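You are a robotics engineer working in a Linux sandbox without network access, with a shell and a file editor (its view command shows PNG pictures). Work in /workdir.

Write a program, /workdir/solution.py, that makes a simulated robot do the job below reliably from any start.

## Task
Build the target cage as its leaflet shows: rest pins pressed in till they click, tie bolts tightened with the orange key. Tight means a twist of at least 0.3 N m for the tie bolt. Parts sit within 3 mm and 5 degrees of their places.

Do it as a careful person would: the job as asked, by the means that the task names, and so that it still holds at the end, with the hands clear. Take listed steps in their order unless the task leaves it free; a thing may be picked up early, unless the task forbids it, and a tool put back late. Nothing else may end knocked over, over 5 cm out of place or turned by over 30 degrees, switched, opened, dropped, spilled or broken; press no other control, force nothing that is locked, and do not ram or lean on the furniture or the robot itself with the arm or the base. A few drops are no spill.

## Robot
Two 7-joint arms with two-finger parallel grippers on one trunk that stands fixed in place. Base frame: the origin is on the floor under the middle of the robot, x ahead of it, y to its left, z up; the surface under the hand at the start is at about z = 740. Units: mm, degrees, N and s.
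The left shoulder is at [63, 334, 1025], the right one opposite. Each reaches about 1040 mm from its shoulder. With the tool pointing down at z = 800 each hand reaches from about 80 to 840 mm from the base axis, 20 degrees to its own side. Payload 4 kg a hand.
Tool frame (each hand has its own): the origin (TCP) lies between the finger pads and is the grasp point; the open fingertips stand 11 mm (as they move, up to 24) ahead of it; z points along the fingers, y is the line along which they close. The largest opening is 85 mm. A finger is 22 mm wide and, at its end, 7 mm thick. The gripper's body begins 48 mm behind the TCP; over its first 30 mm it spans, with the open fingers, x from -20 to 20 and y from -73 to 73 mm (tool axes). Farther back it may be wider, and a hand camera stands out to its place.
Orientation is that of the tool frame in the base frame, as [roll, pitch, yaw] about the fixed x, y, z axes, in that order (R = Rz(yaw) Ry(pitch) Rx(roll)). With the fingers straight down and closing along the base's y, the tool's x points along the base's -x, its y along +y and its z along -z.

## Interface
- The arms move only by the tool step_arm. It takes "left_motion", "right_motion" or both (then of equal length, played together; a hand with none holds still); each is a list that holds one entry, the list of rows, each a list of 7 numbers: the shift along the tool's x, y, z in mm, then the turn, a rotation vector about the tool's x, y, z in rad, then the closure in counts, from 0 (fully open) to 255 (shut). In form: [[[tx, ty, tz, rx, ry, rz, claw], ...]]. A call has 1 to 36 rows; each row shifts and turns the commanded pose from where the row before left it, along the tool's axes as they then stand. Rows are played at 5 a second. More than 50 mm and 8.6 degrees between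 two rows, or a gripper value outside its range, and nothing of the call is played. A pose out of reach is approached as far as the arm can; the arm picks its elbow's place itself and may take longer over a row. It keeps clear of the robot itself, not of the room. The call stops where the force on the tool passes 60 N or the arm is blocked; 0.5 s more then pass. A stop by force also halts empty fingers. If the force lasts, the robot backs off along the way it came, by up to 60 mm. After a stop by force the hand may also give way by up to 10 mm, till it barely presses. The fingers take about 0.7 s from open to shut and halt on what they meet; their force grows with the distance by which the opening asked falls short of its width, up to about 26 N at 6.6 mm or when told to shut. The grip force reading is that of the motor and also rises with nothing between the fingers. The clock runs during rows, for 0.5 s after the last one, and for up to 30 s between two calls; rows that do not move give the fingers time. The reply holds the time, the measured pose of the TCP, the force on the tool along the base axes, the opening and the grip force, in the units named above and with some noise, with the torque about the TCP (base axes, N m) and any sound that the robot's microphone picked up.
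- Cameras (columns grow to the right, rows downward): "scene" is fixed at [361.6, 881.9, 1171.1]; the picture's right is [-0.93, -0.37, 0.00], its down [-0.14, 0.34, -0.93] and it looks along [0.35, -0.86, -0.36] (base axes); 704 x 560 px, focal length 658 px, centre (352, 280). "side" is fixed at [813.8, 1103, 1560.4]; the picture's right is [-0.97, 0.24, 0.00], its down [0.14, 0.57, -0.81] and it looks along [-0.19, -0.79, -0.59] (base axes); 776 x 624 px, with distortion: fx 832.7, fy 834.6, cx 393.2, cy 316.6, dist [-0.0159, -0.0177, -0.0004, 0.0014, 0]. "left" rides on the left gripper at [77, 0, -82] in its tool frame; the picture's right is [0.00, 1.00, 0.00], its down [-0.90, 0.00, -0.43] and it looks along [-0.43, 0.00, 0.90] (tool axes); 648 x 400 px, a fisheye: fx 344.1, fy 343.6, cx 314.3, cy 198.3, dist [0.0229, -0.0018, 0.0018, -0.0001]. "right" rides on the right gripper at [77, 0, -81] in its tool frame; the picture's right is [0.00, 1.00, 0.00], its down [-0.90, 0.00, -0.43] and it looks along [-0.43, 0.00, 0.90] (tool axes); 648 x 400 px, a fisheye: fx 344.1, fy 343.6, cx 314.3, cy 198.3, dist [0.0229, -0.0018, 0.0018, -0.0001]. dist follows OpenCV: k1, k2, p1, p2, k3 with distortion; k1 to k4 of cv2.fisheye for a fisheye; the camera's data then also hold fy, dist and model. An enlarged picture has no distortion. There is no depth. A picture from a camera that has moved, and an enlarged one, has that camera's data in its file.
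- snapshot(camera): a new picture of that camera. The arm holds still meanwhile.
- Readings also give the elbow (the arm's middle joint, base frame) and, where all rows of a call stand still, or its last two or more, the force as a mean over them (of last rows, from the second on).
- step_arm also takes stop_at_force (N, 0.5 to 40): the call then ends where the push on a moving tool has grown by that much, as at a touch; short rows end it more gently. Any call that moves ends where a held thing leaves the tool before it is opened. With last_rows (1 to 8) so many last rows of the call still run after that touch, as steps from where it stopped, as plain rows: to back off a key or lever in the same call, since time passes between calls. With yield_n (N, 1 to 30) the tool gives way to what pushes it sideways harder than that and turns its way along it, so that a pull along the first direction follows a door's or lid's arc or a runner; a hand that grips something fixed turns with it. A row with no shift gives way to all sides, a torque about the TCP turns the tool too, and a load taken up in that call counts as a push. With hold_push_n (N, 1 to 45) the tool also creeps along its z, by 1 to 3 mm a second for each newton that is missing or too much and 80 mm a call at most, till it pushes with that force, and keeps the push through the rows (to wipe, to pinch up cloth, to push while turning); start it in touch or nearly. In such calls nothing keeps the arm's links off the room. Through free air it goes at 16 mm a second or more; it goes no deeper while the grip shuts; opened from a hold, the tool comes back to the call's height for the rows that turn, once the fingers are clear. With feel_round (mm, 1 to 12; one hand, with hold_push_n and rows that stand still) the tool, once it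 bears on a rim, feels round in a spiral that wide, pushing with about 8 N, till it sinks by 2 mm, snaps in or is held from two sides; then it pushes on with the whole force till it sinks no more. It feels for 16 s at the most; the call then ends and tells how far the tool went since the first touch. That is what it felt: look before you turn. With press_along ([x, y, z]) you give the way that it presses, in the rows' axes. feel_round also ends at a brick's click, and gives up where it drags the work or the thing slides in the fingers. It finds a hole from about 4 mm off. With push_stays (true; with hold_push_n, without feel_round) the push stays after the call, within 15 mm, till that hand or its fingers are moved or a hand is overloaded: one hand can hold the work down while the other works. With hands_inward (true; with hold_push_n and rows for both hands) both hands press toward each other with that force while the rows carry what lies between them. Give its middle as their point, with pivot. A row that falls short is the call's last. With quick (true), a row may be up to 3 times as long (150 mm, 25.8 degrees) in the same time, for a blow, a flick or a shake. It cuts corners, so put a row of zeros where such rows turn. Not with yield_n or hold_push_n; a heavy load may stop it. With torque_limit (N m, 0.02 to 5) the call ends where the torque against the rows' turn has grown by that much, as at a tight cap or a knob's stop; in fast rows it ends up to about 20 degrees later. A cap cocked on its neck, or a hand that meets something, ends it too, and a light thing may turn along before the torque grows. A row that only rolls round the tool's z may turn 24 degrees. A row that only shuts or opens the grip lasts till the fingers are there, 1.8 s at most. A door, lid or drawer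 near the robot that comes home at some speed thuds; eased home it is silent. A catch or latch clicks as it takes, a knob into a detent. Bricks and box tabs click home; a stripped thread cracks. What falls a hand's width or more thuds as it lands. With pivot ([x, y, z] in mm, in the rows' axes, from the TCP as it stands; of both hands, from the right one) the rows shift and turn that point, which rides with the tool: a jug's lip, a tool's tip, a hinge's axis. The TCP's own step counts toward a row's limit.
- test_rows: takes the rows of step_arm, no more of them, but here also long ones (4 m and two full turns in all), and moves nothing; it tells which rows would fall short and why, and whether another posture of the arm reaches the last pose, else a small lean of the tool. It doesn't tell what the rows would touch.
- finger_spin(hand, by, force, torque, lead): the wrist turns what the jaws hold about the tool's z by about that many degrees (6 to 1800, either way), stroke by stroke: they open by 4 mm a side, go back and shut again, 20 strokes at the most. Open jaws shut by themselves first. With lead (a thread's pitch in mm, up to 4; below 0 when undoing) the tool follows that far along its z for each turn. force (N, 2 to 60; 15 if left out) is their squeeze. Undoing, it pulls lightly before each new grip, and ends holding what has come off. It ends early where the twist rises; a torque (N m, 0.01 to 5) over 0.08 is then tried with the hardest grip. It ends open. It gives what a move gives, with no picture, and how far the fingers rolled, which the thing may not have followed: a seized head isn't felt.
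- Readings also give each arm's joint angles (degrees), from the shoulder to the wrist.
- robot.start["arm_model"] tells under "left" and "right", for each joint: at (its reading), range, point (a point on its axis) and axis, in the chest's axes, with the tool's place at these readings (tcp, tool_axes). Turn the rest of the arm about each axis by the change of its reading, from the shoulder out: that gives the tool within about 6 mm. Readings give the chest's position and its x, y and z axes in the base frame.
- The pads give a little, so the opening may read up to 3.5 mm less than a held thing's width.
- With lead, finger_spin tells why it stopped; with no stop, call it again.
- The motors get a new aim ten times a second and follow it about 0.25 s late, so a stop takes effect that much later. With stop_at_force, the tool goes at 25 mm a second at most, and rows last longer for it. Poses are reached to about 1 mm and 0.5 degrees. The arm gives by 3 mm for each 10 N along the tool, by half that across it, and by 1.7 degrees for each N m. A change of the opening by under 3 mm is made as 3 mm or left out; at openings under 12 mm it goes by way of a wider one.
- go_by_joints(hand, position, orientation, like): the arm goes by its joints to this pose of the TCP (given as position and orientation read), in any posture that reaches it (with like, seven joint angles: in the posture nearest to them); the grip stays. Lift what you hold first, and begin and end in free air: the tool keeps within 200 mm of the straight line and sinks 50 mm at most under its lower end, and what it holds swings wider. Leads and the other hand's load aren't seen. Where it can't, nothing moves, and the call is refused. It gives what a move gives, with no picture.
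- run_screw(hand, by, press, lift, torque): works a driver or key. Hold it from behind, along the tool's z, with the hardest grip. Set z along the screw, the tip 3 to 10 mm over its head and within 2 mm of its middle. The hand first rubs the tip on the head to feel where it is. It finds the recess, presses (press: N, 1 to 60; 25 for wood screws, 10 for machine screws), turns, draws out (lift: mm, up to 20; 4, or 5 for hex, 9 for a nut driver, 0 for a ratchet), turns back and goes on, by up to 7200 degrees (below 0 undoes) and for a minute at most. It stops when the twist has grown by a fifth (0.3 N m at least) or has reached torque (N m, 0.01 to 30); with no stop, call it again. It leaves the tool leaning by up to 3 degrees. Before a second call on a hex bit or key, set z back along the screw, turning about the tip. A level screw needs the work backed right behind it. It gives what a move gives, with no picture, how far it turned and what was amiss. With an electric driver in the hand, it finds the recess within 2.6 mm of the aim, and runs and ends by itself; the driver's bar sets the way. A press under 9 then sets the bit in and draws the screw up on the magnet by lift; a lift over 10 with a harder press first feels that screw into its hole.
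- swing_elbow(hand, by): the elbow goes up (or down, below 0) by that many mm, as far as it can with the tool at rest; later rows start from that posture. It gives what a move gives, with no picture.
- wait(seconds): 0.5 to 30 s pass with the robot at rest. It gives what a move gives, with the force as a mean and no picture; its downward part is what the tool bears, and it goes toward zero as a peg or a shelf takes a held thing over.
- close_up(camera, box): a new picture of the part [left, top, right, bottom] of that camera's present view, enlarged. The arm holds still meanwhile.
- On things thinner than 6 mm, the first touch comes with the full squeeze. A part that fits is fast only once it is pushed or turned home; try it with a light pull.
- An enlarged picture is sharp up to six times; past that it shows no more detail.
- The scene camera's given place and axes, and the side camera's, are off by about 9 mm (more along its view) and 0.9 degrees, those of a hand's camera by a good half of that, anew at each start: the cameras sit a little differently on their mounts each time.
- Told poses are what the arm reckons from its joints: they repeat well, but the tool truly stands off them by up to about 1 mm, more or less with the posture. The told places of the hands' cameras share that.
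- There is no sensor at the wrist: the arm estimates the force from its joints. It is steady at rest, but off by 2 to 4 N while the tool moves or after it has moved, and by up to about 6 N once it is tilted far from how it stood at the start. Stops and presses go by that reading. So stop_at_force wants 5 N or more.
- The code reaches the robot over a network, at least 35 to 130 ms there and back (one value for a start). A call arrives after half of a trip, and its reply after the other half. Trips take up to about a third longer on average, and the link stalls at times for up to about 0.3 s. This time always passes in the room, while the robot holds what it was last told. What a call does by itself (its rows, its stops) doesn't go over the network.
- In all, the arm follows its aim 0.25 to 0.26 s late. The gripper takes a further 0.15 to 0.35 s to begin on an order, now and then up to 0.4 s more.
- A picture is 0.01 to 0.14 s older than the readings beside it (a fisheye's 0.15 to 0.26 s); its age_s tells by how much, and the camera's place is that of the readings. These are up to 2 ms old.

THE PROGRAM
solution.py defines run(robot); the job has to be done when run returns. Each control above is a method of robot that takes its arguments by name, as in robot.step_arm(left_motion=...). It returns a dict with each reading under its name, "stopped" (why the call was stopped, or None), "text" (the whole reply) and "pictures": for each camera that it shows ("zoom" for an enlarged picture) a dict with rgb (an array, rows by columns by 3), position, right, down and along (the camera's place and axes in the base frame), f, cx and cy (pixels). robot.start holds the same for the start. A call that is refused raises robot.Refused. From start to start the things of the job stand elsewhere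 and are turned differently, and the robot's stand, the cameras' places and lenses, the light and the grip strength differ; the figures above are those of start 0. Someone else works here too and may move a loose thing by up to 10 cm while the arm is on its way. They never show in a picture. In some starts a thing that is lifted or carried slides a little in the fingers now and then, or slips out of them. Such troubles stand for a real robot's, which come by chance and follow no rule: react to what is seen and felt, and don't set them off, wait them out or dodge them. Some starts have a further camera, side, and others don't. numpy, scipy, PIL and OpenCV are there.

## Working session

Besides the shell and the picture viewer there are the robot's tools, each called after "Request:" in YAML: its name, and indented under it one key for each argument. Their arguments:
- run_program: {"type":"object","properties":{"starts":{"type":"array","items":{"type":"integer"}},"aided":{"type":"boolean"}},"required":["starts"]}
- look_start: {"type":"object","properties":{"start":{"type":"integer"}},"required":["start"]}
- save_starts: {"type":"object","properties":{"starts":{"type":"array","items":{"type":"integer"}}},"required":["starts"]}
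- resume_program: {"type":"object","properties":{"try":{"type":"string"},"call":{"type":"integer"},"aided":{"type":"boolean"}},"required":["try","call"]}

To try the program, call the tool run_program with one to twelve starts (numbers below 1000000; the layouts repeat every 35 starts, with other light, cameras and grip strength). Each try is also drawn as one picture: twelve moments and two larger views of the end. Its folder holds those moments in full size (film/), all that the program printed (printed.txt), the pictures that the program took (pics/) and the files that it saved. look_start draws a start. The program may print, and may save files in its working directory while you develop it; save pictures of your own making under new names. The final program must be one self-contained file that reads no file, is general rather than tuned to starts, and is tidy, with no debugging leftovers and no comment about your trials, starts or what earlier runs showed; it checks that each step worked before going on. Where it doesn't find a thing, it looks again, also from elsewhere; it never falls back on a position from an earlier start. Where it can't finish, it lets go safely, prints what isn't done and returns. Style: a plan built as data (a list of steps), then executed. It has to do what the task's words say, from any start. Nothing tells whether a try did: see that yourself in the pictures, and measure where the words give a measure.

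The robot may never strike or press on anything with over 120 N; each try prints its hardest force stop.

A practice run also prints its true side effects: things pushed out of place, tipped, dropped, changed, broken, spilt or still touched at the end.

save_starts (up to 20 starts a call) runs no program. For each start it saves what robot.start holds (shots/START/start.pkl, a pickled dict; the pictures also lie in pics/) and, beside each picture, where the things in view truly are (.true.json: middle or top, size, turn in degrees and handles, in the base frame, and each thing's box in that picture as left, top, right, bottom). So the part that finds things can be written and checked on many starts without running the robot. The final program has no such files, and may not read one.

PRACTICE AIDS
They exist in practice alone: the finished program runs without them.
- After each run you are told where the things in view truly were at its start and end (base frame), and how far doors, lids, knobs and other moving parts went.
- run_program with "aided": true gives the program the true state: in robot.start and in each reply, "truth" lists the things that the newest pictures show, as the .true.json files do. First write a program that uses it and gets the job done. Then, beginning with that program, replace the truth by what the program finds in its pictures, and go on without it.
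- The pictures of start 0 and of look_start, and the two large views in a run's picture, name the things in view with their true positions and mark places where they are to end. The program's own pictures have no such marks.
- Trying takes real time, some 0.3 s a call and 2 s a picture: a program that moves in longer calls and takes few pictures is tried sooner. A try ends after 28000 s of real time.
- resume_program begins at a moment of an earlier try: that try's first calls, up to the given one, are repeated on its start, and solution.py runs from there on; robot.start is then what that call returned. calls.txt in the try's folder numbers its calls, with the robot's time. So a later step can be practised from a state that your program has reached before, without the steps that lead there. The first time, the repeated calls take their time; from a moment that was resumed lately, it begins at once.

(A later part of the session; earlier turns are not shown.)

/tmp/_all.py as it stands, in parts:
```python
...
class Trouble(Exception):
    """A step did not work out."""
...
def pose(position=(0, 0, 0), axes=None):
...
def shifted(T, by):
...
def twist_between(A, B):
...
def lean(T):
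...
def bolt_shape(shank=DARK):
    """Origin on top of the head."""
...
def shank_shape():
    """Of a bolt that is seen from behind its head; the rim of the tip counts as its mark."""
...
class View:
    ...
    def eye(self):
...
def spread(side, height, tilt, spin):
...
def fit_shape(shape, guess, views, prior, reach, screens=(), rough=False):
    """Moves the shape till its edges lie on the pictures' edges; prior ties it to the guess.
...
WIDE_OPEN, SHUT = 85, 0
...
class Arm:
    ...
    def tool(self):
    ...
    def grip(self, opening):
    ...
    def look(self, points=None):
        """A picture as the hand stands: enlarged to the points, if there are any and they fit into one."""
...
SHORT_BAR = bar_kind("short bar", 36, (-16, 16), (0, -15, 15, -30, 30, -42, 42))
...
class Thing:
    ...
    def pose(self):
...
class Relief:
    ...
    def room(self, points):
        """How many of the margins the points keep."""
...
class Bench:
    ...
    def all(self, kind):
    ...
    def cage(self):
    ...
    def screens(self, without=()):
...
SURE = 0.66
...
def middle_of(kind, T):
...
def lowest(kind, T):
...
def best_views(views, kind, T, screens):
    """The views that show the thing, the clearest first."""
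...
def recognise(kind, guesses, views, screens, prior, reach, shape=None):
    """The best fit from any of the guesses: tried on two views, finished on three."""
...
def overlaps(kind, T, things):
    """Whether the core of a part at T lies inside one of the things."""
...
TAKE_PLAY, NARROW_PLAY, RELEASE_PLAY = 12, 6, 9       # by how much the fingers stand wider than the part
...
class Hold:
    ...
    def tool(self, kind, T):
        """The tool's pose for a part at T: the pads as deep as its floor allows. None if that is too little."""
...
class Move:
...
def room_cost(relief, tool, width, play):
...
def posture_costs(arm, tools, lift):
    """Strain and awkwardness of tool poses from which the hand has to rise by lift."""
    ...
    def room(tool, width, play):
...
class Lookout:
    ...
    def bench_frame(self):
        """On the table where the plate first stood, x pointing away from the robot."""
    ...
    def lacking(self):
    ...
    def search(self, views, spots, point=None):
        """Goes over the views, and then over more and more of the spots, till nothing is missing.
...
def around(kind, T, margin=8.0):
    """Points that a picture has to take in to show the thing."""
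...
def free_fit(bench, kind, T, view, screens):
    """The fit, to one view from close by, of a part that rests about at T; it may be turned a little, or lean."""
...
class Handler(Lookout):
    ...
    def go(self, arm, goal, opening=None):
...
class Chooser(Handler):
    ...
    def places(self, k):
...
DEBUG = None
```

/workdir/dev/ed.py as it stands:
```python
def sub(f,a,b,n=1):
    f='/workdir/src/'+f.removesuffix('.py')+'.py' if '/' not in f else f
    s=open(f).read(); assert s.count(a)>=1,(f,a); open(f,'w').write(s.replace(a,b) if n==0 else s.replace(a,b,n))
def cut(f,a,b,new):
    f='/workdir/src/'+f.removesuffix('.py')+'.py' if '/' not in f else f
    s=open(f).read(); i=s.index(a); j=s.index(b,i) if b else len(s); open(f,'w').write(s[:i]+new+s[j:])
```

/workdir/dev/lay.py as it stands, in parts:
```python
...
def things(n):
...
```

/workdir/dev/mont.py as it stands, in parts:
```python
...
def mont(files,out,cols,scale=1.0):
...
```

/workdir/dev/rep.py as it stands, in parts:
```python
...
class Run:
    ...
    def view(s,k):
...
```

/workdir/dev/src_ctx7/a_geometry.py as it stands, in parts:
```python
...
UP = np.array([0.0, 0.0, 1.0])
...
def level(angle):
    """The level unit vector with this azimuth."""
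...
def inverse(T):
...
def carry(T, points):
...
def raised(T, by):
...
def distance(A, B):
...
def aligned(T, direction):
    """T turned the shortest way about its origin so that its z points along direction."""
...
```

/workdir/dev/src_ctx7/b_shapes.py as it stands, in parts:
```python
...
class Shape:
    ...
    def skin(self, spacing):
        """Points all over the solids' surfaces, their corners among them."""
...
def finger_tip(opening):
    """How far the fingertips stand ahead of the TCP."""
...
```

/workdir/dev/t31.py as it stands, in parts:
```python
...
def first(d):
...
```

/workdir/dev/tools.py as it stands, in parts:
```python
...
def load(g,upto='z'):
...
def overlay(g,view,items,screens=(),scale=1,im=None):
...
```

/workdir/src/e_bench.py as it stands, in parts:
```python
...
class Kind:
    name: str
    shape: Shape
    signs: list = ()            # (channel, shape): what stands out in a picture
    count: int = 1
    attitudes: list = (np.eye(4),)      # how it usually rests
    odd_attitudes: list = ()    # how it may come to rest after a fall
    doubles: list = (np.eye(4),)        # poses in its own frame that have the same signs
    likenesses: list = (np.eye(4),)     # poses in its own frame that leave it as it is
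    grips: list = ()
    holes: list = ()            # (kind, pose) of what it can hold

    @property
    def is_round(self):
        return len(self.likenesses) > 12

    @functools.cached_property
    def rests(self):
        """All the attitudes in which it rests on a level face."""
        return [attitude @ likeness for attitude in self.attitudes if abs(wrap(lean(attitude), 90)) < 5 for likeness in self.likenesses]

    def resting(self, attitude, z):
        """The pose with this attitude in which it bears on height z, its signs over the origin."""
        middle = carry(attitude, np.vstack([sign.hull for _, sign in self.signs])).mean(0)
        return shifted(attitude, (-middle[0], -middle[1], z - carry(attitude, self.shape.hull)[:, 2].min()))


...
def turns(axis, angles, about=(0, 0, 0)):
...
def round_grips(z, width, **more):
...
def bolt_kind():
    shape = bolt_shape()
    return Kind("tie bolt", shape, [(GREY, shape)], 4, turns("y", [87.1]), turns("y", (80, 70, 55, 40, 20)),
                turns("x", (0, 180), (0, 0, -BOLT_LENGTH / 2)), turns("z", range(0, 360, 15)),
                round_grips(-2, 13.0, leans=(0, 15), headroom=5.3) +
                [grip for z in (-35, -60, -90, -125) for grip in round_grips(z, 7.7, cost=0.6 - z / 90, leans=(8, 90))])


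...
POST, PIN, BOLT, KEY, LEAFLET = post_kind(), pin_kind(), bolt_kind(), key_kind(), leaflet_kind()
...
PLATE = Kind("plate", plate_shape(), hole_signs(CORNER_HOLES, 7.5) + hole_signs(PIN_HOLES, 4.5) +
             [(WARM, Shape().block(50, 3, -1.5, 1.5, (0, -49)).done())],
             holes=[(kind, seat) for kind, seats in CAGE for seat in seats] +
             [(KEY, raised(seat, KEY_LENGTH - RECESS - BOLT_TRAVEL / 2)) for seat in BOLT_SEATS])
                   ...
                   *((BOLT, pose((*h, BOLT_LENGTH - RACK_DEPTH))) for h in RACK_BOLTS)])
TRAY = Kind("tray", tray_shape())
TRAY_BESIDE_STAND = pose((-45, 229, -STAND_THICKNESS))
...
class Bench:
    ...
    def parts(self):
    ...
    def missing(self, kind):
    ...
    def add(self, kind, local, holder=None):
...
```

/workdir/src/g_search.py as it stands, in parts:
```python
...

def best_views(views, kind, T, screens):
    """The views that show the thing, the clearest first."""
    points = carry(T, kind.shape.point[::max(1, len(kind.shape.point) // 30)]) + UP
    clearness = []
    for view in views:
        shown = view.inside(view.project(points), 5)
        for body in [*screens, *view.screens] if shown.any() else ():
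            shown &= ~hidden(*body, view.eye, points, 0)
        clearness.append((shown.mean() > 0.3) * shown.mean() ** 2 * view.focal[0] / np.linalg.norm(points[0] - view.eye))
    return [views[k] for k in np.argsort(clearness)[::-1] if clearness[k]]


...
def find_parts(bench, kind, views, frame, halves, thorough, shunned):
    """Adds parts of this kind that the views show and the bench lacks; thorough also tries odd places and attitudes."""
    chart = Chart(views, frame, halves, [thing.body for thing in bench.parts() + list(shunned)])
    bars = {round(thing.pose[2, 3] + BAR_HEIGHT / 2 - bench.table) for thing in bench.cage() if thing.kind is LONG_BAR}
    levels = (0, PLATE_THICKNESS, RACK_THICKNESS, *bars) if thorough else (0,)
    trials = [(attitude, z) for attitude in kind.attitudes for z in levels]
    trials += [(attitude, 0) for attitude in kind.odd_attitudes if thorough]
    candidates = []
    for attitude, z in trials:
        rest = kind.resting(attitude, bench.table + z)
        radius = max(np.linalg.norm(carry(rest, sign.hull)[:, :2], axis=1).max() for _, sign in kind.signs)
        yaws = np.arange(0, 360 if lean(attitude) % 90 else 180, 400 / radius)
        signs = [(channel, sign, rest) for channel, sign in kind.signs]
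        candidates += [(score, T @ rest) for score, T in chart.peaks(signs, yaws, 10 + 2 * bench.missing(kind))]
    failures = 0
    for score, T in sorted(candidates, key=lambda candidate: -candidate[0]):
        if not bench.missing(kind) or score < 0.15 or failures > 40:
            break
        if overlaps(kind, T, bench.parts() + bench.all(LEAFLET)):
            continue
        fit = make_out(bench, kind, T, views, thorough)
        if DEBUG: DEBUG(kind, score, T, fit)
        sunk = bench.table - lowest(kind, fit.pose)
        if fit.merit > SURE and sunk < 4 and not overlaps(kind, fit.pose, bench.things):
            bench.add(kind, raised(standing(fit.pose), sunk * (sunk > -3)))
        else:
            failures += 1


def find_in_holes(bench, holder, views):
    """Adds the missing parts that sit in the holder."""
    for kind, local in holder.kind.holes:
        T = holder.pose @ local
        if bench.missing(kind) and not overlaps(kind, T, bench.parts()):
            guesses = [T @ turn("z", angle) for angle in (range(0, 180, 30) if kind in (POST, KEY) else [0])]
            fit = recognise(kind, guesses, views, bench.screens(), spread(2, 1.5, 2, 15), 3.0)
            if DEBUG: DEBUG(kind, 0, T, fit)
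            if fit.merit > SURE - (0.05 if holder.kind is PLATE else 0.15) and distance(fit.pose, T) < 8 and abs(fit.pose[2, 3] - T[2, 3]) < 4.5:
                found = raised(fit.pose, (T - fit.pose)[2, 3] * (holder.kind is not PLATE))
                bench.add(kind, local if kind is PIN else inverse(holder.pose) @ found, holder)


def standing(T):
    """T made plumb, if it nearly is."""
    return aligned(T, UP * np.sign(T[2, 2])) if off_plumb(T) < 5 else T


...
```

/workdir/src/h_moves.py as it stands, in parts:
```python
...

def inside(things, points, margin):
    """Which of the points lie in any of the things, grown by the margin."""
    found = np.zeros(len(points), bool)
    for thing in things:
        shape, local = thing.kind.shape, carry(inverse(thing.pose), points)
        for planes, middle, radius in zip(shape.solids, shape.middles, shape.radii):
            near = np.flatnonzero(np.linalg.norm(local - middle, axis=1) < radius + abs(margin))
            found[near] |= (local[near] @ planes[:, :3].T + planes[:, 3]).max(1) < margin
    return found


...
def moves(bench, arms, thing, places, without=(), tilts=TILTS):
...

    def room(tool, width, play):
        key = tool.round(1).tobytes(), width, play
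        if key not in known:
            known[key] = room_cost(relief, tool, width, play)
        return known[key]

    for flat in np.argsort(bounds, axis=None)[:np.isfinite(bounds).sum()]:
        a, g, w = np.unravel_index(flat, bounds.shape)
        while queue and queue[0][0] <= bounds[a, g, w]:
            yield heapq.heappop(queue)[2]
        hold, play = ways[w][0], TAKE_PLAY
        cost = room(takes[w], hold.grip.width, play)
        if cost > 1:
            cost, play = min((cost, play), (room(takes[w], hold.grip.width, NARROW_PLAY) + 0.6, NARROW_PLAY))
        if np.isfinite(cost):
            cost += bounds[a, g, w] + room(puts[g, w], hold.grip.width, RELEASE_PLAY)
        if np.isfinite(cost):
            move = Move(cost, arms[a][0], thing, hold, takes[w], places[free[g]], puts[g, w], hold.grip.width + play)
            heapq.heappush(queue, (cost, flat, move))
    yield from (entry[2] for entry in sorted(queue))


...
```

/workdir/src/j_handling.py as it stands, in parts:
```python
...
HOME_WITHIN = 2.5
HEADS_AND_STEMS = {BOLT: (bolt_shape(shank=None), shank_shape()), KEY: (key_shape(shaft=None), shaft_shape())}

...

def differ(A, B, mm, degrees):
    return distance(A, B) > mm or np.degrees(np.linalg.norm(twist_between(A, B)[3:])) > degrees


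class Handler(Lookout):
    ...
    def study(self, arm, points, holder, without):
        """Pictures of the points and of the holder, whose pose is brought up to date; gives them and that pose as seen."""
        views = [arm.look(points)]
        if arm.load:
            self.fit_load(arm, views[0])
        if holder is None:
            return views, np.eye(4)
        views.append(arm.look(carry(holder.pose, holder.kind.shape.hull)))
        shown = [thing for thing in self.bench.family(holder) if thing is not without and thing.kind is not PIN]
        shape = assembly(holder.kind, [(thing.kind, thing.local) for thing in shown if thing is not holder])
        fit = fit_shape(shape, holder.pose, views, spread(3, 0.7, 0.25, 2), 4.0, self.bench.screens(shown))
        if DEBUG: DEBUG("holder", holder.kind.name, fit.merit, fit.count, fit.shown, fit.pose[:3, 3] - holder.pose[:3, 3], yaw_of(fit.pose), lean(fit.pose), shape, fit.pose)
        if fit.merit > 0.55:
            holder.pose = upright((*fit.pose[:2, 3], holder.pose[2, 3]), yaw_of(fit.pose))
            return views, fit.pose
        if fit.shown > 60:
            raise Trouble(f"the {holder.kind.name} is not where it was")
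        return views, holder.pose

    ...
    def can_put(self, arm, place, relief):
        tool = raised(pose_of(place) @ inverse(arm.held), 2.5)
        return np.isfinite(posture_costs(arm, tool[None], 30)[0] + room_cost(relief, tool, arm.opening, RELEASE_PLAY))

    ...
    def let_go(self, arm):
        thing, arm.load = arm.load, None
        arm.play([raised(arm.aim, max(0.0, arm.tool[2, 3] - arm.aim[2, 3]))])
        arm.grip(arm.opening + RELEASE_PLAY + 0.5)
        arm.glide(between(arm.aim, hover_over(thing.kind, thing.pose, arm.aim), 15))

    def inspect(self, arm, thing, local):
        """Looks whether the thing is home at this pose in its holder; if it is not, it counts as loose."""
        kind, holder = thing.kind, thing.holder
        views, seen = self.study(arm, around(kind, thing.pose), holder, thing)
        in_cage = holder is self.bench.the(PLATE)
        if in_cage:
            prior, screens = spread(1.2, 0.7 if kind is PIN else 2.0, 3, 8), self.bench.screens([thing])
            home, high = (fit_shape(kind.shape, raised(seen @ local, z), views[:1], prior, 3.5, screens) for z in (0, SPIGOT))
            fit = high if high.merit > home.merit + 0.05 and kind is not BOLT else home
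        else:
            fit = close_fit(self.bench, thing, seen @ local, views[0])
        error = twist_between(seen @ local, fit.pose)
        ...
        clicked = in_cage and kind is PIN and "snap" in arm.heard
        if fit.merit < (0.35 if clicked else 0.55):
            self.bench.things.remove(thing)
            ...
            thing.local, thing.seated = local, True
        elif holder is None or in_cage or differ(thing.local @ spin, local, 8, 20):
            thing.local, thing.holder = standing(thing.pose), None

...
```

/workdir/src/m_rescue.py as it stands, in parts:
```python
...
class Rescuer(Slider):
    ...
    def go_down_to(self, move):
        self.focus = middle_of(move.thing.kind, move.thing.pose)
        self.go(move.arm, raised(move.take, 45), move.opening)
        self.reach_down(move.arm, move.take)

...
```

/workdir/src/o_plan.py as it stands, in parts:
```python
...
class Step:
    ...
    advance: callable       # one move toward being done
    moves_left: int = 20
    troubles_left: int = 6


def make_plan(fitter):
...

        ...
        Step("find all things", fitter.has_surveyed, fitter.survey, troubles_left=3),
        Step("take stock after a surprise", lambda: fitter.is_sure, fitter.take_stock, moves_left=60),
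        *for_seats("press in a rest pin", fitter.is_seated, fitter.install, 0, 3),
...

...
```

```bash
cd /workdir/dev; cat > t90.py <<'E'
from rep import *
import rep,sys
G=rep.__dict__
def dbg(k,*a):
    if isinstance(k,Kind) and a[2].merit>.55:
        f=a[2]; print('   ',k.name,'score %.2f'%a[0],f.pose[:3,3].round(0),'lean %.0f'%lean(f.pose),'merit %.2f sup %.2f mark %.2f n %d/%d'%(f.merit,f.support,f.mark_support,f.count,f.shown),'low %.0f'%(lowest(k,f.pose)-740))
G['DEBUG']=dbg
ims=[]
for spec in sys.argv[1:]:
    name,ck,a,b_=spec.split(':'); r=Run(name,f'ck{ck}.pkl'); b=r.b
    for arm in r.L.arms:
        if arm.load in b.things: b.things.remove(arm.load)
    views=[r.view(k) for k in range(int(a),int(b_)+1)]
    print(spec); t=time.time(); n=set(b.things)
    G['_review'](b,views,r.L.bench_frame(),False)
    if r.L.lacking(): G['_review'](b,views,r.L.bench_frame(),True)
    print('  ->',[(x.kind.name,x.pose[:3,3].round(0),round(lean(x.pose)),x.holder and x.holder.kind.name) for x in b.things if x not in n],'lacking',[k.name for k in r.L.lacking()],'%.0fs'%(time.time()-t))
    for x in b.things:
        if x not in n:
            for v in best_views(views,x.kind,x.pose,b.screens([x]))[:2]: ims.append(overlay(v,[x.body],b.screens([x])))
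if ims: mont(ims,'/workdir/v/a.png',4,.7)
E
python t90.py 025_start11:513:126:129 025_start11:531:131:134 025_start11:548:136:143 025_start11:580:145:148 025_start30:561:133:140 025_start31:668:168:171
```

```text
025_start11:513:126:129
    tie bolt score 0.64 [532. 131. 739.] lean 105 merit 0.75 sup 0.83 mark 0.61 n 205/248 low -9
    tie bolt score 0.64 [715.  90. 781.] lean 92 merit 0.75 sup 0.81 mark 0.61 n 277/340 low 31
  -> [('tie bolt', array([715.,  90., 781.]), 92, None)] lacking [] 16s
025_start11:531:131:134
    tie bolt score 0.00 [ 679. -272.  886.] lean 2 merit 0.88 sup 0.88 mark 0.88 n 78/89 low 5
  -> [('tie bolt', array([ 679., -272.,  886.]), 2, 'rack')] lacking [] 1s
025_start11:548:136:143
    tie bolt score 0.67 [490. 110. 766.] lean 82 merit 0.78 sup 0.78 mark 0.78 n 112/143 low 3
    tie bolt score 0.62 [697.  63. 836.] lean 86 merit 0.60 sup 0.60 mark 0.60 n 63/105 low 83
    tie bolt score 0.57 [585. 129. 741.] lean 100 merit 0.67 sup 0.77 mark 0.48 n 154/200 low -8
    tie bolt score 0.57 [641.  53. 845.] lean 49 merit 0.80 sup 0.80 mark 0.80 n 131/164 low 11
  -> [('tie bolt', array([641.,  53., 845.]), 49, None)] lacking [] 16s
025_start11:580:145:148
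    tie bolt score 0.58 [ 635. -133.  781.] lean 91 merit 0.86 sup 0.86 mark 0.86 n 90/105 low 31
  -> [('tie bolt', array([ 635., -133.,  781.]), 91, None)] lacking [] 28s
025_start30:561:133:140
    tie bolt score 0.68 [604.  82. 737.] lean 100 merit 0.55 sup 0.67 mark 0.31 n 159/236 low -12
    tie bolt score 0.59 [546.  77. 744.] lean 99 merit 0.98 sup 0.98 mark 0.98 n 96/98 low -5
  -> [('tie bolt', array([546.,  77., 748.]), 99, None)] lacking [] 15s
025_start31:668:168:171
    tie bolt score 0.52 [683. 128. 743.] lean 94 merit 0.86 sup 0.86 mark 0.86 n 67/78 low -7
    tie bolt score 0.65 [642.  89. 780.] lean 86 merit 0.62 sup 0.75 mark 0.35 n 261/348 low 28
    tie bolt score 0.59 [653. 122. 751.] lean 96 merit 0.56 sup 0.65 mark 0.37 n 207/318 low 1
    tie bolt score 0.59 [705. 144. 737.] lean 104 merit 0.76 sup 0.76 mark 0.76 n 133/175 low -11
    tie bolt score 0.56 [586.  75. 795.] lean 65 merit 0.64 sup 0.64 mark 0.64 n 174/271 low -8
    tie bolt score 0.55 [642. 101. 770.] lean 90 merit 0.59 sup 0.70 mark 0.35 n 252/359 low 20
    tie bolt score 0.52 [673. 110. 762.] lean 88 merit 0.55 sup 0.62 mark 0.42 n 164/264 low 12
    tie bolt score 0.48 [707. 140. 737.] lean 113 merit 0.66 sup 0.73 mark 0.51 n 185/253 low -9
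    tie bolt score 0.48 [585. 136. 737.] lean 132 merit 0.90 sup 0.89 mark 0.92 n 117/131 low -8
    tie bolt score 0.47 [498. 132. 741.] lean 110 merit 0.66 sup 0.79 mark 0.40 n 208/262 low -6
    tie bolt score 0.65 [642.  89. 780.] lean 86 merit 0.62 sup 0.75 mark 0.35 n 261/348 low 28
    tie bolt score 0.62 [ 752. -226.  773.] lean 91 merit 0.90 sup 0.93 mark 0.85 n 721/779 low 22
  -> [('tie bolt', array([ 752., -226.,  773.]), 91, None)] lacking [] 56s
```

View /workdir/v/a.png

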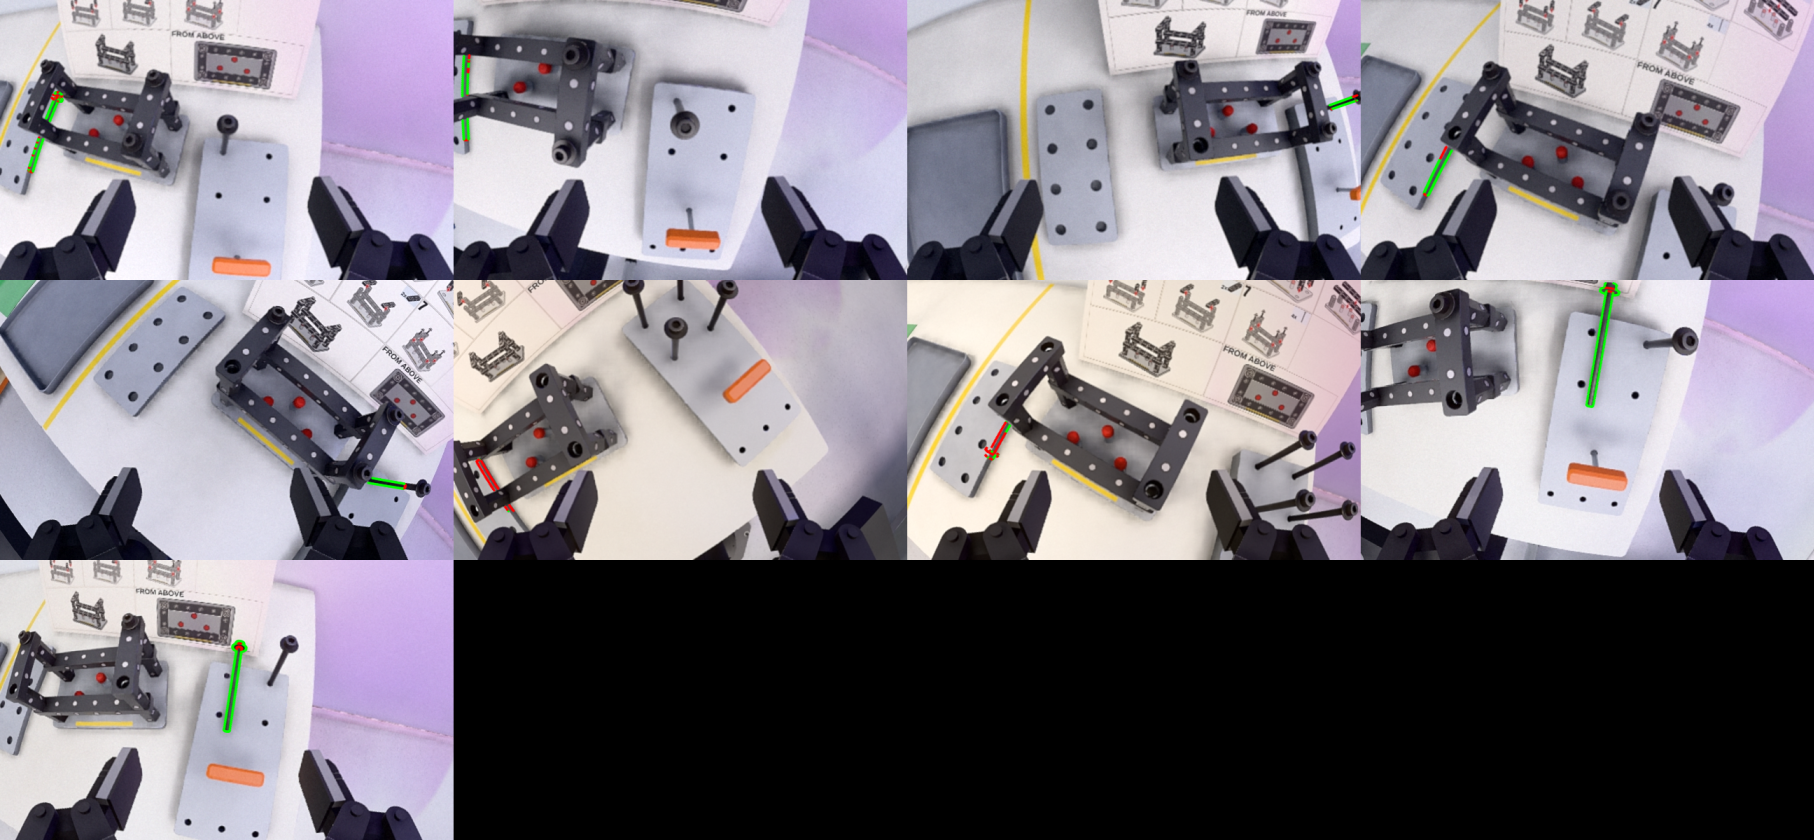

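```bash
cd /workdir/dev; cp -r ../src src_ctx8; cat > p.py <<'E'
from ed import *
# views by shape
sub('g_search','''def best_views(views, kind, T, screens):
    """The views that show the thing, the clearest first."""
    points = carry(T, kind.shape.point[::max(1, len(kind.shape.point) // 30)]) + UP''','''def best_views(views, kind, T, screens):
    """The views that show the thing, the clearest first."""
    points = carry(T, kind.shape.point[::max(1, len(kind.shape.point) // 30)]) + UP''')
sub('e_bench','''    holes: list = ()            # (kind, pose) of what it can hold
''','''    holes: list = ()            # (kind, pose) of what it can hold
    least_points: int = 0       # how many edge points it takes to tell it from what merely looks like it
''')
sub('e_bench','''for grip in round_grips(z, 7.7, cost=0.6 - z / 90, leans=(8, 90))])''','''for grip in round_grips(z, 7.7, cost=0.6 - z / 90, leans=(8, 90))],
                least_points=300)''')
sub('e_bench','''TRAY = Kind("tray"''','''BOLT_TOP = Kind("head of a tie bolt", bolt_shape(shank=None))
TRAY = Kind("tray"''')
sub('j_handling','BOLT: (bolt_shape(shank=None), shank_shape())','BOLT: (BOLT_TOP.shape, shank_shape())')
sub('g_search','''        if fit.merit > SURE and sunk < 4 and not overlaps(kind, fit.pose, bench.things):''','''        if fit.merit > SURE and fit.count > kind.least_points and sunk < 4 and not overlaps(kind, fit.pose, bench.things):''')
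cut('g_search','def find_in_holes','def standing','''def fit_in_hole(bench, holder, kind, T, views):
    """The fit of a part that sits about at T in the holder, or None. A bolt or the key may lean in its hole."""
    sunk = kind is BOLT and holder.kind is PLATE
    spins = turns("z", range(0, 180, 30) if kind in (POST, KEY) else [0])
    tip = pose((T[0, 3], T[1, 3], lowest(kind, T) + 10))
    leans = [tip @ aligned(np.eye(4), UP + level(angle) * 5.5 / distance(tip, T)) @ inverse(tip) @ T
             for angle in np.arange(0.0, 360, 45) if kind in (BOLT, KEY) and not sunk]
    least = 0.38 if sunk else SURE - (0.05 if holder.kind is PLATE else 0.15)
    for guesses in filter(None, ([T], leans)):
        guesses = [guess @ spin for guess in guesses for spin in spins]
        fit = recognise(BOLT_TOP if sunk else kind, guesses, views, bench.screens(), spread(2, 1.5, 2, 15), 3.0)
        if DEBUG: DEBUG(kind, 0, T, fit)
        if fit.merit > least and distance(fit.pose, T) < 11 and abs(fit.pose[2, 3] - T[2, 3]) < 4.5:
            return fit
    return None


def find_in_holes(bench, holder, views):
    """Adds the missing parts that sit in the holder."""
    for kind, local in holder.kind.holes:
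        T = holder.pose @ local
        if bench.missing(kind) and not overlaps(kind, T, bench.parts()) and (fit := fit_in_hole(bench, holder, kind, T, views)):
            found = raised(fit.pose, (T - fit.pose)[2, 3] * (holder.kind is not PLATE))
            bench.add(kind, local if kind is PIN else inverse(holder.pose) @ found, holder)


''')
E
python p.py; grep -n "def aligned" -A8 ../src/a_geometry.py; grep -n "def occupant" -A3 ../src/e_bench.py; grep -n "occupant(" ../src/*.py | cut -c1-160; cat ../src/l_sliding.py
```

```text
107:def aligned(T, direction):
108-    """T turned the shortest way about its origin so that its z points along direction."""
109-    axis = np.cross(T[:3, 2], unit(direction))
110-    return twisted(T, np.r_[0, 0, 0, unit(axis) * np.radians(angle_between(T[:3, 2], direction))])
111-
112-
113-def tool_pose(position, heading, tilt=0.0, roll=0.0):
114-    """Fingers down with the camera toward heading; tilt leans the wrist away from the camera's side."""
115-    axes = Rotation.from_euler("ZYX", [heading, -tilt, roll], degrees=True).as_matrix() * [1, -1, -1]
246:    def occupant(self, holder, local):
247-        return next((thing for thing in self.things if thing.holder is holder and distance(thing.local, local) < 6), None)
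248-
249-    def missing(self, kind):
../src/e_bench.py:246:    def occupant(self, holder, local):
../src/h_moves.py:165:            if other is kind and bench.occupant(holder, local) is None for place in places_at(holder, kind, local, spins)]
../src/n_fitting.py:30:    def occupant(self, k):
../src/n_fitting.py:31:        return self.bench.occupant(self.bench.the(PLATE), self.seats[k][1])
../src/n_fitting.py:34:        return self.occupant(k) is not None and self.occupant(k).seated
../src/n_fitting.py:40:            if stray.kind is kind and not self.occupant(k) and self.carry_out(self.move_toward(stray, places)):
../src/n_fitting.py:44:        if self.occupant(k):
../src/n_fitting.py:45:            self.confirm(self.occupant(k), places)
../src/n_fitting.py:102:        return self.occupant(k) is not None and self.occupant(k).tight
../src/n_fitting.py:106:        bolt, key = self.occupant(k), self.bench.the(KEY)


# ---------------------------------------------------------------- sliding the cage

def sweep(start, goal):
    """The poses through which the plate slides."""
    twist = twist_between(start, goal)
    count = int(max(distance(start, goal) / 5, np.degrees(abs(twist[5])))) + 2
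    return np.array([twisted(start, s * twist) for s in np.linspace(0, 1, count)])


def slides(bench, goals, home, without=()):
    """The sweeps to those of the goals that the cage can slide to without meeting anything or leaving the table."""
    plate = bench.the(PLATE)
    relief = bench.relief([*bench.family(plate), *without])
    for goal in goals:
        if bench.overhang(goal[:3, 3]) < -30:
            poses = sweep(plate.pose, goal)
            points = place_points(poses, PLATE.shape.skin(9.0))
            snug = np.array([min(distance(T, home), distance(T, plate.pose)) < 40 for T in poses])
            heights = np.where(snug[:, None], relief.height(points, 0), relief.height(points, 2))
            if heights[1:].max() < bench.table + 1:
                yield poses


class Slider(Chooser):
    """Slides the cage over the table, to bring it within reach and back again."""

    def hold_for_slide(self, poses):
        """A move that takes the cage by a bar, or the bare plate by a pin, and follows these poses; None if there is none."""
        steps, options = poses[np.linspace(0, len(poses) - 1, 9).astype(int)] @ inverse(poses[0]), []
        surroundings, cage = self.relief(self.bench.family(self.bench.the(PLATE))), self.bench.cage()
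        for handle in [thing for thing in cage if thing.kind in (LONG_BAR, SHORT_BAR)] or cage:
            relief = self.relief([handle])
            for hold, take, _ in ways_to_take(handle.kind, handle.pose):
                room = room_cost(relief, take, hold.grip.width, TAKE_PLAY) + 3 * hold.grip.cost + np.linalg.norm(handle.local[:2, 3]) / 22
                if np.isfinite(room) and surroundings.gap(place_points(steps @ take, hand_points(40)), 1).min() > 0:
                    options += [Move(cost + room + posture_costs(arm, steps @ take, 50).max(), arm, handle, hold, take, None,
                                     steps[-1] @ take, hold.grip.width + TAKE_PLAY) for arm, cost in self.arm_costs()]
        for move in sorted((move for move in options if np.isfinite(move.cost)), key=lambda move: move.cost)[:12]:
            hover, onward = hover_over(move.thing.kind, move.thing.pose, move.take), [*(steps @ move.take), raised(move.put, 50)]
            if not self.is_bad(move) and self.can_reach(move.arm, hover, move.opening, onward):
                return move
        return None

    def slide_cage(self, goals, without=()):
        """Slides the cage over the table to one of the first goals that it can; False if there is none."""
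        plate = self.bench.the(PLATE)
        for poses in itertools.islice(slides(self.bench, goals, self.home, without), 0, 40, 4):
            if move := self.hold_for_slide(poses):
                break
        else:
            return False
        arm, handle, start = move.arm, move.thing, plate.pose
        if DEBUG: DEBUG("slide", arm.name, handle.kind.name, move.hold.grip.point, move.hold.tilt, move.cost, twist_between(start, poses[-1]) * (1, 1, 1, 57.3, 57.3, 57.3))
        if self.grasp(move):
            before, arm.load = arm.tool, None
            if arm.play(list(poses @ inverse(start) @ arm.aim), stop_at_force=PUSH_LIMIT):
                arm.play([arm.aim] * 2)
            if DEBUG: DEBUG("slid", arm.force, arm.reading["stopped"], twist_between(arm.aim, arm.tool) * (1, 1, 1, 57.3, 57.3, 57.3))
            moved = arm.tool @ inverse(before) @ start
            plate.pose, arm.load = upright((*moved[:2, 3], start[2, 3]), yaw_of(moved)), handle
            self.focus = plate.pose[:3, 3]
            arm.play([arm.tool])
            self.let_go(arm)
            check_fixture(self.bench, plate, [arm.look()])
            self.study(arm, around(handle.kind, handle.pose), plate, None)
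        return True

    def must_slide_cage(self, goals):
        if not self.slide_cage(goals):
            raise Trouble("there is no way to slide the cage")

    def reach_costs(self, shifts):
        """For each shift of the plate, the cost of the posture for the bar that is then hardest to put."""
        costs = []
        for k, (kind, seat) in enumerate(self.seats):
            if kind in (LONG_BAR, SHORT_BAR):
                relief = Relief(self.bench.table, self.outlook(k).cage())
                tools = np.array([tool for hold, tool, _ in ways_to_take(kind, self.bench.the(PLATE).pose @ seat)
                                  if hold.grip.cost < 1.5 and room_cost(relief, tool, hold.grip.width, RELEASE_PLAY) < np.inf])
                tools = np.array([pose(shift) for shift in shifts])[:, None] @ tools
                costs.append(np.min([posture_costs(arm, tools, 55).min(1) for arm in self.usable], 0))
        return np.max(costs, 0)

    def plate_is_in_reach(self):
        return any(thing.kind is not PIN for thing in self.bench.cage()) or np.isfinite(self.reach_costs(np.zeros((1, 3)))[0])

    def cage_is_home(self):
        return not differ(self.bench.the(PLATE).pose, self.home, 20, 8)

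    def slide_cage_home(self):
        plate = self.bench.the(PLATE)
        goals = [shifted(self.home, level(angle) * length) for length in (0, 4, 8, 12) for angle in np.arange(0.0, 360, 45)]
        goals += [shifted(T, level(angle) * length) for T in sweep(self.home, plate.pose)[:-8:4]
                  for length in (0, 15, 30) for angle in np.arange(0.0, 360, 45)]
        self.must_slide_cage(goals)
```

```bash
cd /workdir/dev; cat > p.py <<'E'
from ed import *
sub('e_bench','distance(thing.local, local) < 6), None)','distance(thing.local, local) < 12), None)')
sub('g_search','''    sunk = kind is BOLT and holder.kind is PLATE
''','''    sunk = kind is BOLT and holder.kind is PLATE
    if sunk and sum(thing.kind is SHORT_BAR for thing in bench.cage()) < SHORT_BAR.count:
        return None
''')
sub('j_handling','''        if fit.merit < (0.35 if clicked else 0.55):''','''        if fit.merit < (0.3 if clicked or (in_cage and kind is BOLT) else 0.55):''')
sub('j_handling','differ(thing.local @ spin, local, 8, 20)','differ(thing.local @ spin, local, 11, 20)')
sub('j_handling','''        fit = fit_shape(shape, holder.pose, views, spread(3, 0.7, 0.25, 2), 4.0, self.bench.screens(shown))
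''','''        fits = (fit_shape(shape, shifted(holder.pose, shift), views, spread(3, 0.7, 0.25, 2), 4.0, self.bench.screens(shown))
                for shift in (np.zeros(3), 9 * UP, *(9 * level(np.arange(0.0, 360, 90)))))
        fit = next(fits)
''')
sub('j_handling','''        if fit.merit > 0.55:
            holder.pose =''','''        if fit.merit > 0.55 or (fit.merit > 0.4 and all(fit.merit > 1.2 * rival.merit or distance(rival.pose, fit.pose) < 2 for rival in fits)):
            holder.pose =''')
sub('h_moves','''def inside(things''','''def girth(kind, held, tool, width):
    """By how much more than the width the fingers have to open to pass what stands out over them."""
    x, y, z = carry(held, kind.shape.skin(7.0)).T
    drop = (z - finger_tip(width)) / tool[2, 2]
    below = x - drop * tool[2, 0]
    over = y[(drop > 0) & (np.minimum(x, below) < 11) & (np.maximum(x, below) > -11)]
    return 2 * np.abs(over).max() - width if len(over) and np.ptp(over) > width + 4 else 0.0


def inside(things''')
sub('h_moves','''        hold, play = ways[w][0], TAKE_PLAY
        cost = room(takes[w], hold.grip.width, play)
        if cost > 1:
            cost, play = min((cost, play), (room(takes[w], hold.grip.width, NARROW_PLAY) + 0.6, NARROW_PLAY))
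        if np.isfinite(cost):
            cost += bounds[a, g, w] + room(puts[g, w], hold.grip.width, RELEASE_PLAY)
        if np.isfinite(cost):
            move = Move(cost, arms[a][0], thing, hold, takes[w], places[free[g]], puts[g, w], hold.grip.width + play)
            heapq.heappush(queue, (cost, flat, move))
''','''        cost, opening = room(takes[w], w, TAKE_PLAY)
        if cost > 1:
            narrow_cost, narrow = room(takes[w], w, NARROW_PLAY)
            cost, opening = min((cost, opening), (narrow_cost + 0.6, narrow))
        if np.isfinite(cost):
            cost += bounds[a, g, w] + room(puts[g, w], w, RELEASE_PLAY)[0]
        if np.isfinite(cost):
            move = Move(cost, arms[a][0], thing, ways[w][0], takes[w], places[free[g]], puts[g, w], opening)
            heapq.heappush(queue, (cost, flat, move))
''')
sub('h_moves','''    def room(tool, width, play):
        key = tool.round(1).tobytes(), width, play
        if key not in known:
            known[key] = room_cost(relief, tool, width, play)
        return known[key]
''','''    def room(tool, w, play):
        """The cost of the room for the hand, and its opening there."""
        width = ways[w][0].grip.width
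        key = tool.round(1).tobytes(), width, play
        if key not in known:
            play += girth(kind, helds[w], tool, width)
            known[key] = room_cost(relief, tool, width, play), min(width + play, WIDE_OPEN)
        return known[key]
''')
sub('j_handling','''        return np.isfinite(posture_costs(arm, tool[None], 30)[0] + room_cost(relief, tool, arm.opening, RELEASE_PLAY))''',
'''        return np.isfinite(posture_costs(arm, tool[None], 30)[0] + room_cost(relief, tool, arm.opening, release_play(arm, tool)))''')
sub('j_handling','''def differ(A''','''def release_play(arm, tool):
    """By how much the fingers open to let go of what they hold, with the tool at this pose."""
    return min(RELEASE_PLAY + girth(arm.load.kind, arm.held, tool, arm.opening), WIDE_OPEN - arm.opening)


def differ(A''')
sub('j_handling','''        thing, arm.load = arm.load, None
        arm.play([raised(arm.aim, max(0.0, arm.tool[2, 3] - arm.aim[2, 3]))])
        arm.grip(arm.opening + RELEASE_PLAY + 0.5)''','''        play, thing, arm.load = release_play(arm, arm.tool), arm.load, None
        arm.play([raised(arm.aim, max(0.0, arm.tool[2, 3] - arm.aim[2, 3]))])
        arm.grip(arm.opening + play + 0.5)''')
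sub('m_rescue','''        self.focus = middle_of(move.thing.kind, move.thing.pose)
        self.go(move.arm, raised(move.take, 45), move.opening)
''','''        thing = move.thing
        self.focus = middle_of(thing.kind, thing.pose)
        self.go(move.arm, raised(move.take, 45), move.opening)
        fit = free_fit(self.bench, thing.kind, thing.pose, move.arm.look(around(thing.kind, thing.pose)), self.bench.screens([thing]))
        if DEBUG: DEBUG("before", thing.kind.name, fit.merit, fit.count, fit.shown, twist_between(thing.pose, fit.pose) * (1, 1, 1, 57.3, 57.3, 57.3), thing.kind.shape, fit.pose)
        if fit.merit < 0.3 and fit.shown > 60:
            self.bench.things.remove(thing)
            raise Trouble(f"the {thing.kind.name} is not where it was")
''')
sub('o_plan','''    moves_left: int = 20
    troubles_left: int = 6''','''    moves_left: int = 30
    troubles_left: int = 10''')
sub('o_plan','fitter.take_stock, moves_left=60)','fitter.take_stock, moves_left=80, troubles_left=4)')
E
python p.py; grep -n "def hand_shape" -A28 ../src/b_shapes.py; grep -n "def finger_tip" -A4 ../src/b_shapes.py; cat b.sh; cat mk.sh; cat tools.py | head -40
```

```text
234:def hand_shape(opening, closed=None):
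235-    """The hand up to the wrist, in the tool frame; with closed, all that the fingers sweep between the two openings."""
236-    inner = opening if closed is None else closed
237-    y, shut, tip, back = opening / 2, inner / 2, finger_tip(inner), finger_tip(opening)
238-    shape = Shape()
239-    for side in (1, -1):
240-        def strip(half_x, low, high):
241-            return rectangle(half_x, (high - low) / 2) + (0, side * (high + low) / 2)
242-        shape.loft([(back - 38, strip(11, shut, y + 7)), (tip, strip(11, shut, y + 7))])
243-        shape.loft([(back - 38, strip(9, y + 7, y + 14)), (tip - 5, strip(9, y + 7, y + 14))])
244-        shape.loft([(-66, strip(20, 8, 64 + y / 4)), (back - 43, strip(15, shut - 1, y + 32)),
245-                    (back - 35, strip(14, shut, y + 14))])
246-    shape.loft([(-108, rectangle(36, 62)), (-70, rectangle(21, 66 + y / 5)), (-48, rectangle(20, 20))])
247-    shape.loft([(-330, circle(47, 12)), (-105, circle(45, 12))])
248-    shape.block(24, 24, -120, -78, (79, 0)).block(13, 22, -140, -92, (-51, 0)).block(26, 47, -185, -138, (66, 0))
249-    return shape.done()
228:def finger_tip(opening):
229-    """How far the fingertips stand ahead of the TCP."""
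230-    return np.sqrt(57.15 ** 2 - (opening / 2 - 4.7) ** 2) - 32.7
231-
232-
#!/bin/bash
cd /workdir; cat src/*.py dev/hook.py dev/$1.py > solution.py
if [ -n "$2" ]; then sed -i "s#^RESUME=None#RESUME='/workdir/runs/$2'#" solution.py; fi
python3 -c "
OFFLINE=1
exec(open('solution.py').read())"; python3 -m pyflakes solution.py 2>/dev/null | head
#!/bin/bash
cd /workdir/dev; L=${1:-1}; shift
A=("$@"); [ ${#A[@]} = 0 ] && A=(019_start{42,24,3,1} 018_start0 020_start{2,5,6,9,12,15,17,18,20,28,33})
n=${#A[@]}; h=$(((n+1)/2))
(python3 mock.py $L "${A[@]:0:h}" > /tmp/m1 2>&1 & python3 mock.py $L "${A[@]:h}" > /tmp/m2 2>&1; wait); cat /tmp/m1 /tmp/m2 | grep -v "^    slide\|^    key"
import glob,pickle,sys,os
import numpy as np, cv2
sys.path.insert(0,'/workdir/dev')
from mont import mont
np.set_printoptions(precision=2,suppress=True,linewidth=170)
def load(g,upto='z'):
    src=''.join(open(f).read() for f in sorted(glob.glob('/workdir/src/*.py')) if os.path.basename(f)[0]<=upto)
    open('/tmp/_all.py','w').write(src)
    exec(compile(src,'/tmp/_all.py','exec'),g)
    g.update(overlay=lambda *a,**k:overlay(g,*a,**k),groups=lambda *a,**k:groups(g,*a,**k))
def pk(f): return pickle.load(open(f,'rb'))
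def overlay(g,view,items,screens=(),scale=1,im=None):
    if im is None:
        im=np.ascontiguousarray(view.rgb[...,::-1].astype(np.uint8))
        if scale!=1: im=cv2.resize(im,None,fx=scale,fy=scale,interpolation=cv2.INTER_CUBIC)
    for shape,T in items:
        idx=g['visible_edges'](shape,T,view,[*screens,*view.screens])
        if len(idx)<1: continue
        m=g['match_edges'](shape,T,view,idx,.6); e,_=g['misfit'](shape,T,m)
        uv=(view.project(g['carry'](T,shape.point[idx]))+.5)*scale-.5
        for p,ok in zip(uv,m.found&(abs(e)<max(.3,1.2*m.pixel))):
            cv2.circle(im,(int(p[0]*16),int(p[1]*16)),18,(0,255,0) if ok else (0,0,255),-1,cv2.LINE_AA,4)
    return im
def groups(g,shape,T,view,reach=.8,screens=()):
    idx=g['visible_edges'](shape,T,view,screens); m=g['match_edges'](shape,T,view,idx,reach); e,_=g['misfit'](shape,T,m)
    out={}
    for k in np.unique(shape.group[idx]):
        s=(shape.group[idx]==k)&m.found
        if s.sum()>3: out[int(k)]=(round(float(-np.median(e[s])),2),int(s.sum()))
    return out
```

```bash
cd /workdir/dev; cat > t91.py <<'E'
import glob,re,sys
# specs for every first review after a trouble
for name in sys.argv[1:]:
    L=open(f'/workdir/runs/{name}/log.txt').read().split('\n'); last=None
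    for l in L:
        m=re.search(r'\|c(\d+)\|v(\d+)\] STEP',l)
        if m: last=m.group(1)
        m=re.search(r'\|v(\d+)\] review 4 False',l)
        if m: k=int(m.group(1)); print(f'{name}:{last}:{k-3}:{k}')
E
sed -i 's/a\[2\].merit>.55/a[2].merit>.6/' t90.py
(python t90.py 025_start11:513:126:129 025_start11:531:131:134 025_start11:548:136:139 025_start11:580:145:148 025_start30:561:133:136 025_start10:626:161:164 025_start10:707:185:188 > /tmp/o1 2>&1 &  python t90.py $(python t91.py 025_start31 | tail -n +4) > /tmp/o2 2>&1; wait); cat /tmp/o1 /tmp/o2 | cut -c1-200
```

```text
025_start11:513:126:129
    tie bolt score 0.00 [ 670. -212.  885.] lean 3 merit 0.88 sup 0.82 mark 0.98 n 348/422 low 4
  -> [('tie bolt', array([ 670., -212.,  886.]), 3, 'rack')] lacking [] 3s
025_start11:531:131:134
    tie bolt score 0.00 [ 679. -272.  886.] lean 2 merit 0.88 sup 0.88 mark 0.88 n 78/89 low 5
  -> [('tie bolt', array([ 679., -272.,  886.]), 2, 'rack')] lacking [] 1s
025_start11:548:136:139
    tie bolt score 0.00 [ 669. -212.  885.] lean 2 merit 0.93 sup 0.91 mark 0.97 n 479/527 low 4
  -> [('tie bolt', array([ 669., -212.,  886.]), 2, 'rack')] lacking [] 3s
025_start11:580:145:148
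    tie bolt score 0.00 [ 670. -212.  886.] lean 2 merit 0.93 sup 0.95 mark 0.90 n 378/399 low 5
  -> [('tie bolt', array([ 670., -212.,  886.]), 2, 'rack')] lacking [] 2s
025_start30:561:133:136
    tie bolt score 0.00 [ 676. -342.  884.] lean 2 merit 0.92 sup 0.89 mark 0.96 n 477/535 low 3
  -> [('tie bolt', array([ 676., -342.,  884.]), 2, 'rack')] lacking [] 2s
025_start10:626:161:164
    tie bolt score 0.47 [774. 226. 747.] lean 90 merit 0.60 sup 0.78 mark 0.26 n 190/245 low -3
    tie bolt score 0.45 [787. 226. 747.] lean 91 merit 0.64 sup 0.75 mark 0.42 n 264/352 low -3
    tie bolt score 0.44 [652. 227. 745.] lean 90 merit 0.76 sup 0.86 mark 0.57 n 238/277 low -5
    tie bolt score 0.42 [802. 227. 746.] lean 91 merit 0.65 sup 0.77 mark 0.41 n 261/338 low -4
    tie bolt score 0.45 [787. 226. 747.] lean 91 merit 0.63 sup 0.75 mark 0.39 n 262/351 low -3
    tie bolt score 0.44 [652. 227. 745.] lean 90 merit 0.75 sup 0.85 mark 0.55 n 237/278 low -5
    tie bolt score 0.42 [802. 227. 746.] lean 91 merit 0.65 sup 0.77 mark 0.41 n 263/341 low -4
    tie bolt score 0.44 [652. 227. 745.] lean 90 merit 0.75 sup 0.85 mark 0.55 n 237/278 low -5
  -> [] lacking ['tie bolt'] 54s
025_start10:707:185:188
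    tie bolt score 0.48 [652. 227. 744.] lean 91 merit 0.67 sup 0.81 mark 0.38 n 154/190 low -6
    tie bolt score 0.48 [652. 227. 744.] lean 91 merit 0.67 sup 0.81 mark 0.38 n 154/190 low -6
    tie bolt score 0.46 [792. 226. 748.] lean 90 merit 0.62 sup 0.74 mark 0.37 n 264/358 low -2
    tie bolt score 0.48 [652. 227. 744.] lean 91 merit 0.67 sup 0.81 mark 0.38 n 154/190 low -6
  -> [] lacking ['tie bolt'] 57s
025_start31:668:168:171
    tie bolt score 0.52 [683. 128. 743.] lean 94 merit 0.86 sup 0.86 mark 0.86 n 67/78 low -7
    tie bolt score 0.65 [642.  89. 780.] lean 86 merit 0.62 sup 0.75 mark 0.35 n 261/348 low 28
    tie bolt score 0.59 [705. 144. 737.] lean 104 merit 0.76 sup 0.76 mark 0.76 n 133/175 low -11
    tie bolt score 0.56 [586.  75. 795.] lean 65 merit 0.64 sup 0.64 mark 0.64 n 174/271 low -8
    tie bolt score 0.48 [707. 140. 737.] lean 113 merit 0.66 sup 0.73 mark 0.51 n 185/253 low -9
    tie bolt score 0.48 [585. 136. 737.] lean 132 merit 0.90 sup 0.89 mark 0.92 n 117/131 low -8
    tie bolt score 0.47 [498. 132. 741.] lean 110 merit 0.66 sup 0.79 mark 0.40 n 208/262 low -6
    tie bolt score 0.65 [642.  89. 780.] lean 86 merit 0.62 sup 0.75 mark 0.35 n 261/348 low 28
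    tie bolt score 0.62 [ 752. -226.  773.] lean 91 merit 0.90 sup 0.93 mark 0.85 n 721/779 low 22
  -> [('tie bolt', array([ 752., -226.,  773.]), 91, None)] lacking [] 57s
025_start31:717:177:180
    tie bolt score 0.69 [442. -17. 752.] lean 87 merit 0.88 sup 0.92 mark 0.81 n 712/778 low -0
  -> [('tie bolt', array([442., -17., 753.]), 87, None)] lacking [] 3s
025_start31:749:186:189
    tie bolt score 0.60 [ 700. -147.  754.] lean 89 merit 0.85 sup 0.86 mark 0.83 n 616/716 low 3
  -> [('tie bolt', array([ 700., -147.,  751.]), 89, None)] lacking [] 3s
025_start31:781:190:193
    tie bolt score 0.68 [456. -13. 751.] lean 87 merit 0.94 sup 0.94 mark 0.92 n 754/800 low -1
  -> [('tie bolt', array([456., -13., 753.]), 87, None)] lacking [] 3s
025_start31:813:199:202
    tie bolt score 0.57 [ 830. -328.  750.] lean 102 merit 0.89 sup 0.89 mark 0.89 n 686/770 low 1
  -> [('tie bolt', array([ 830., -328.,  749.]), 102, None)] lacking [] 3s
025_start31:844:203:206
    tie bolt score 0.73 [442. -17. 751.] lean 87 merit 0.90 sup 0.93 mark 0.83 n 724/775 low -1
  -> [('tie bolt', array([442., -17., 753.]), 87, None)] lacking [] 3s
025_start31:876:208:211
    tie bolt score 0.73 [478. -34. 752.] lean 86 merit 0.89 sup 0.94 mark 0.80 n 722/771 low -1
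  -> [('tie bolt', array([478., -34., 753.]), 86, None)] lacking [] 3s
025_start31:919:219:222
    tie bolt score 0.58 [ 835. -342.  749.] lean 101 merit 0.90 sup 0.90 mark 0.90 n 691/770 low 1
  -> [('tie bolt', array([ 835., -342.,  749.]), 101, None)] lacking [] 3s
025_start31:946:223:226
    tie bolt score 0.75 [444. -18. 752.] lean 86 merit 0.90 sup 0.94 mark 0.81 n 729/775 low -1
  -> [('tie bolt', array([444., -18., 753.]), 86, None)] lacking [] 2s
025_start31:973:228:231
    tie bolt score 0.72 [439.  14. 751.] lean 87 merit 0.92 sup 0.94 mark 0.86 n 737/780 low -0
  -> [('tie bolt', array([439.,  14., 752.]), 87, None)] lacking [] 3s
```

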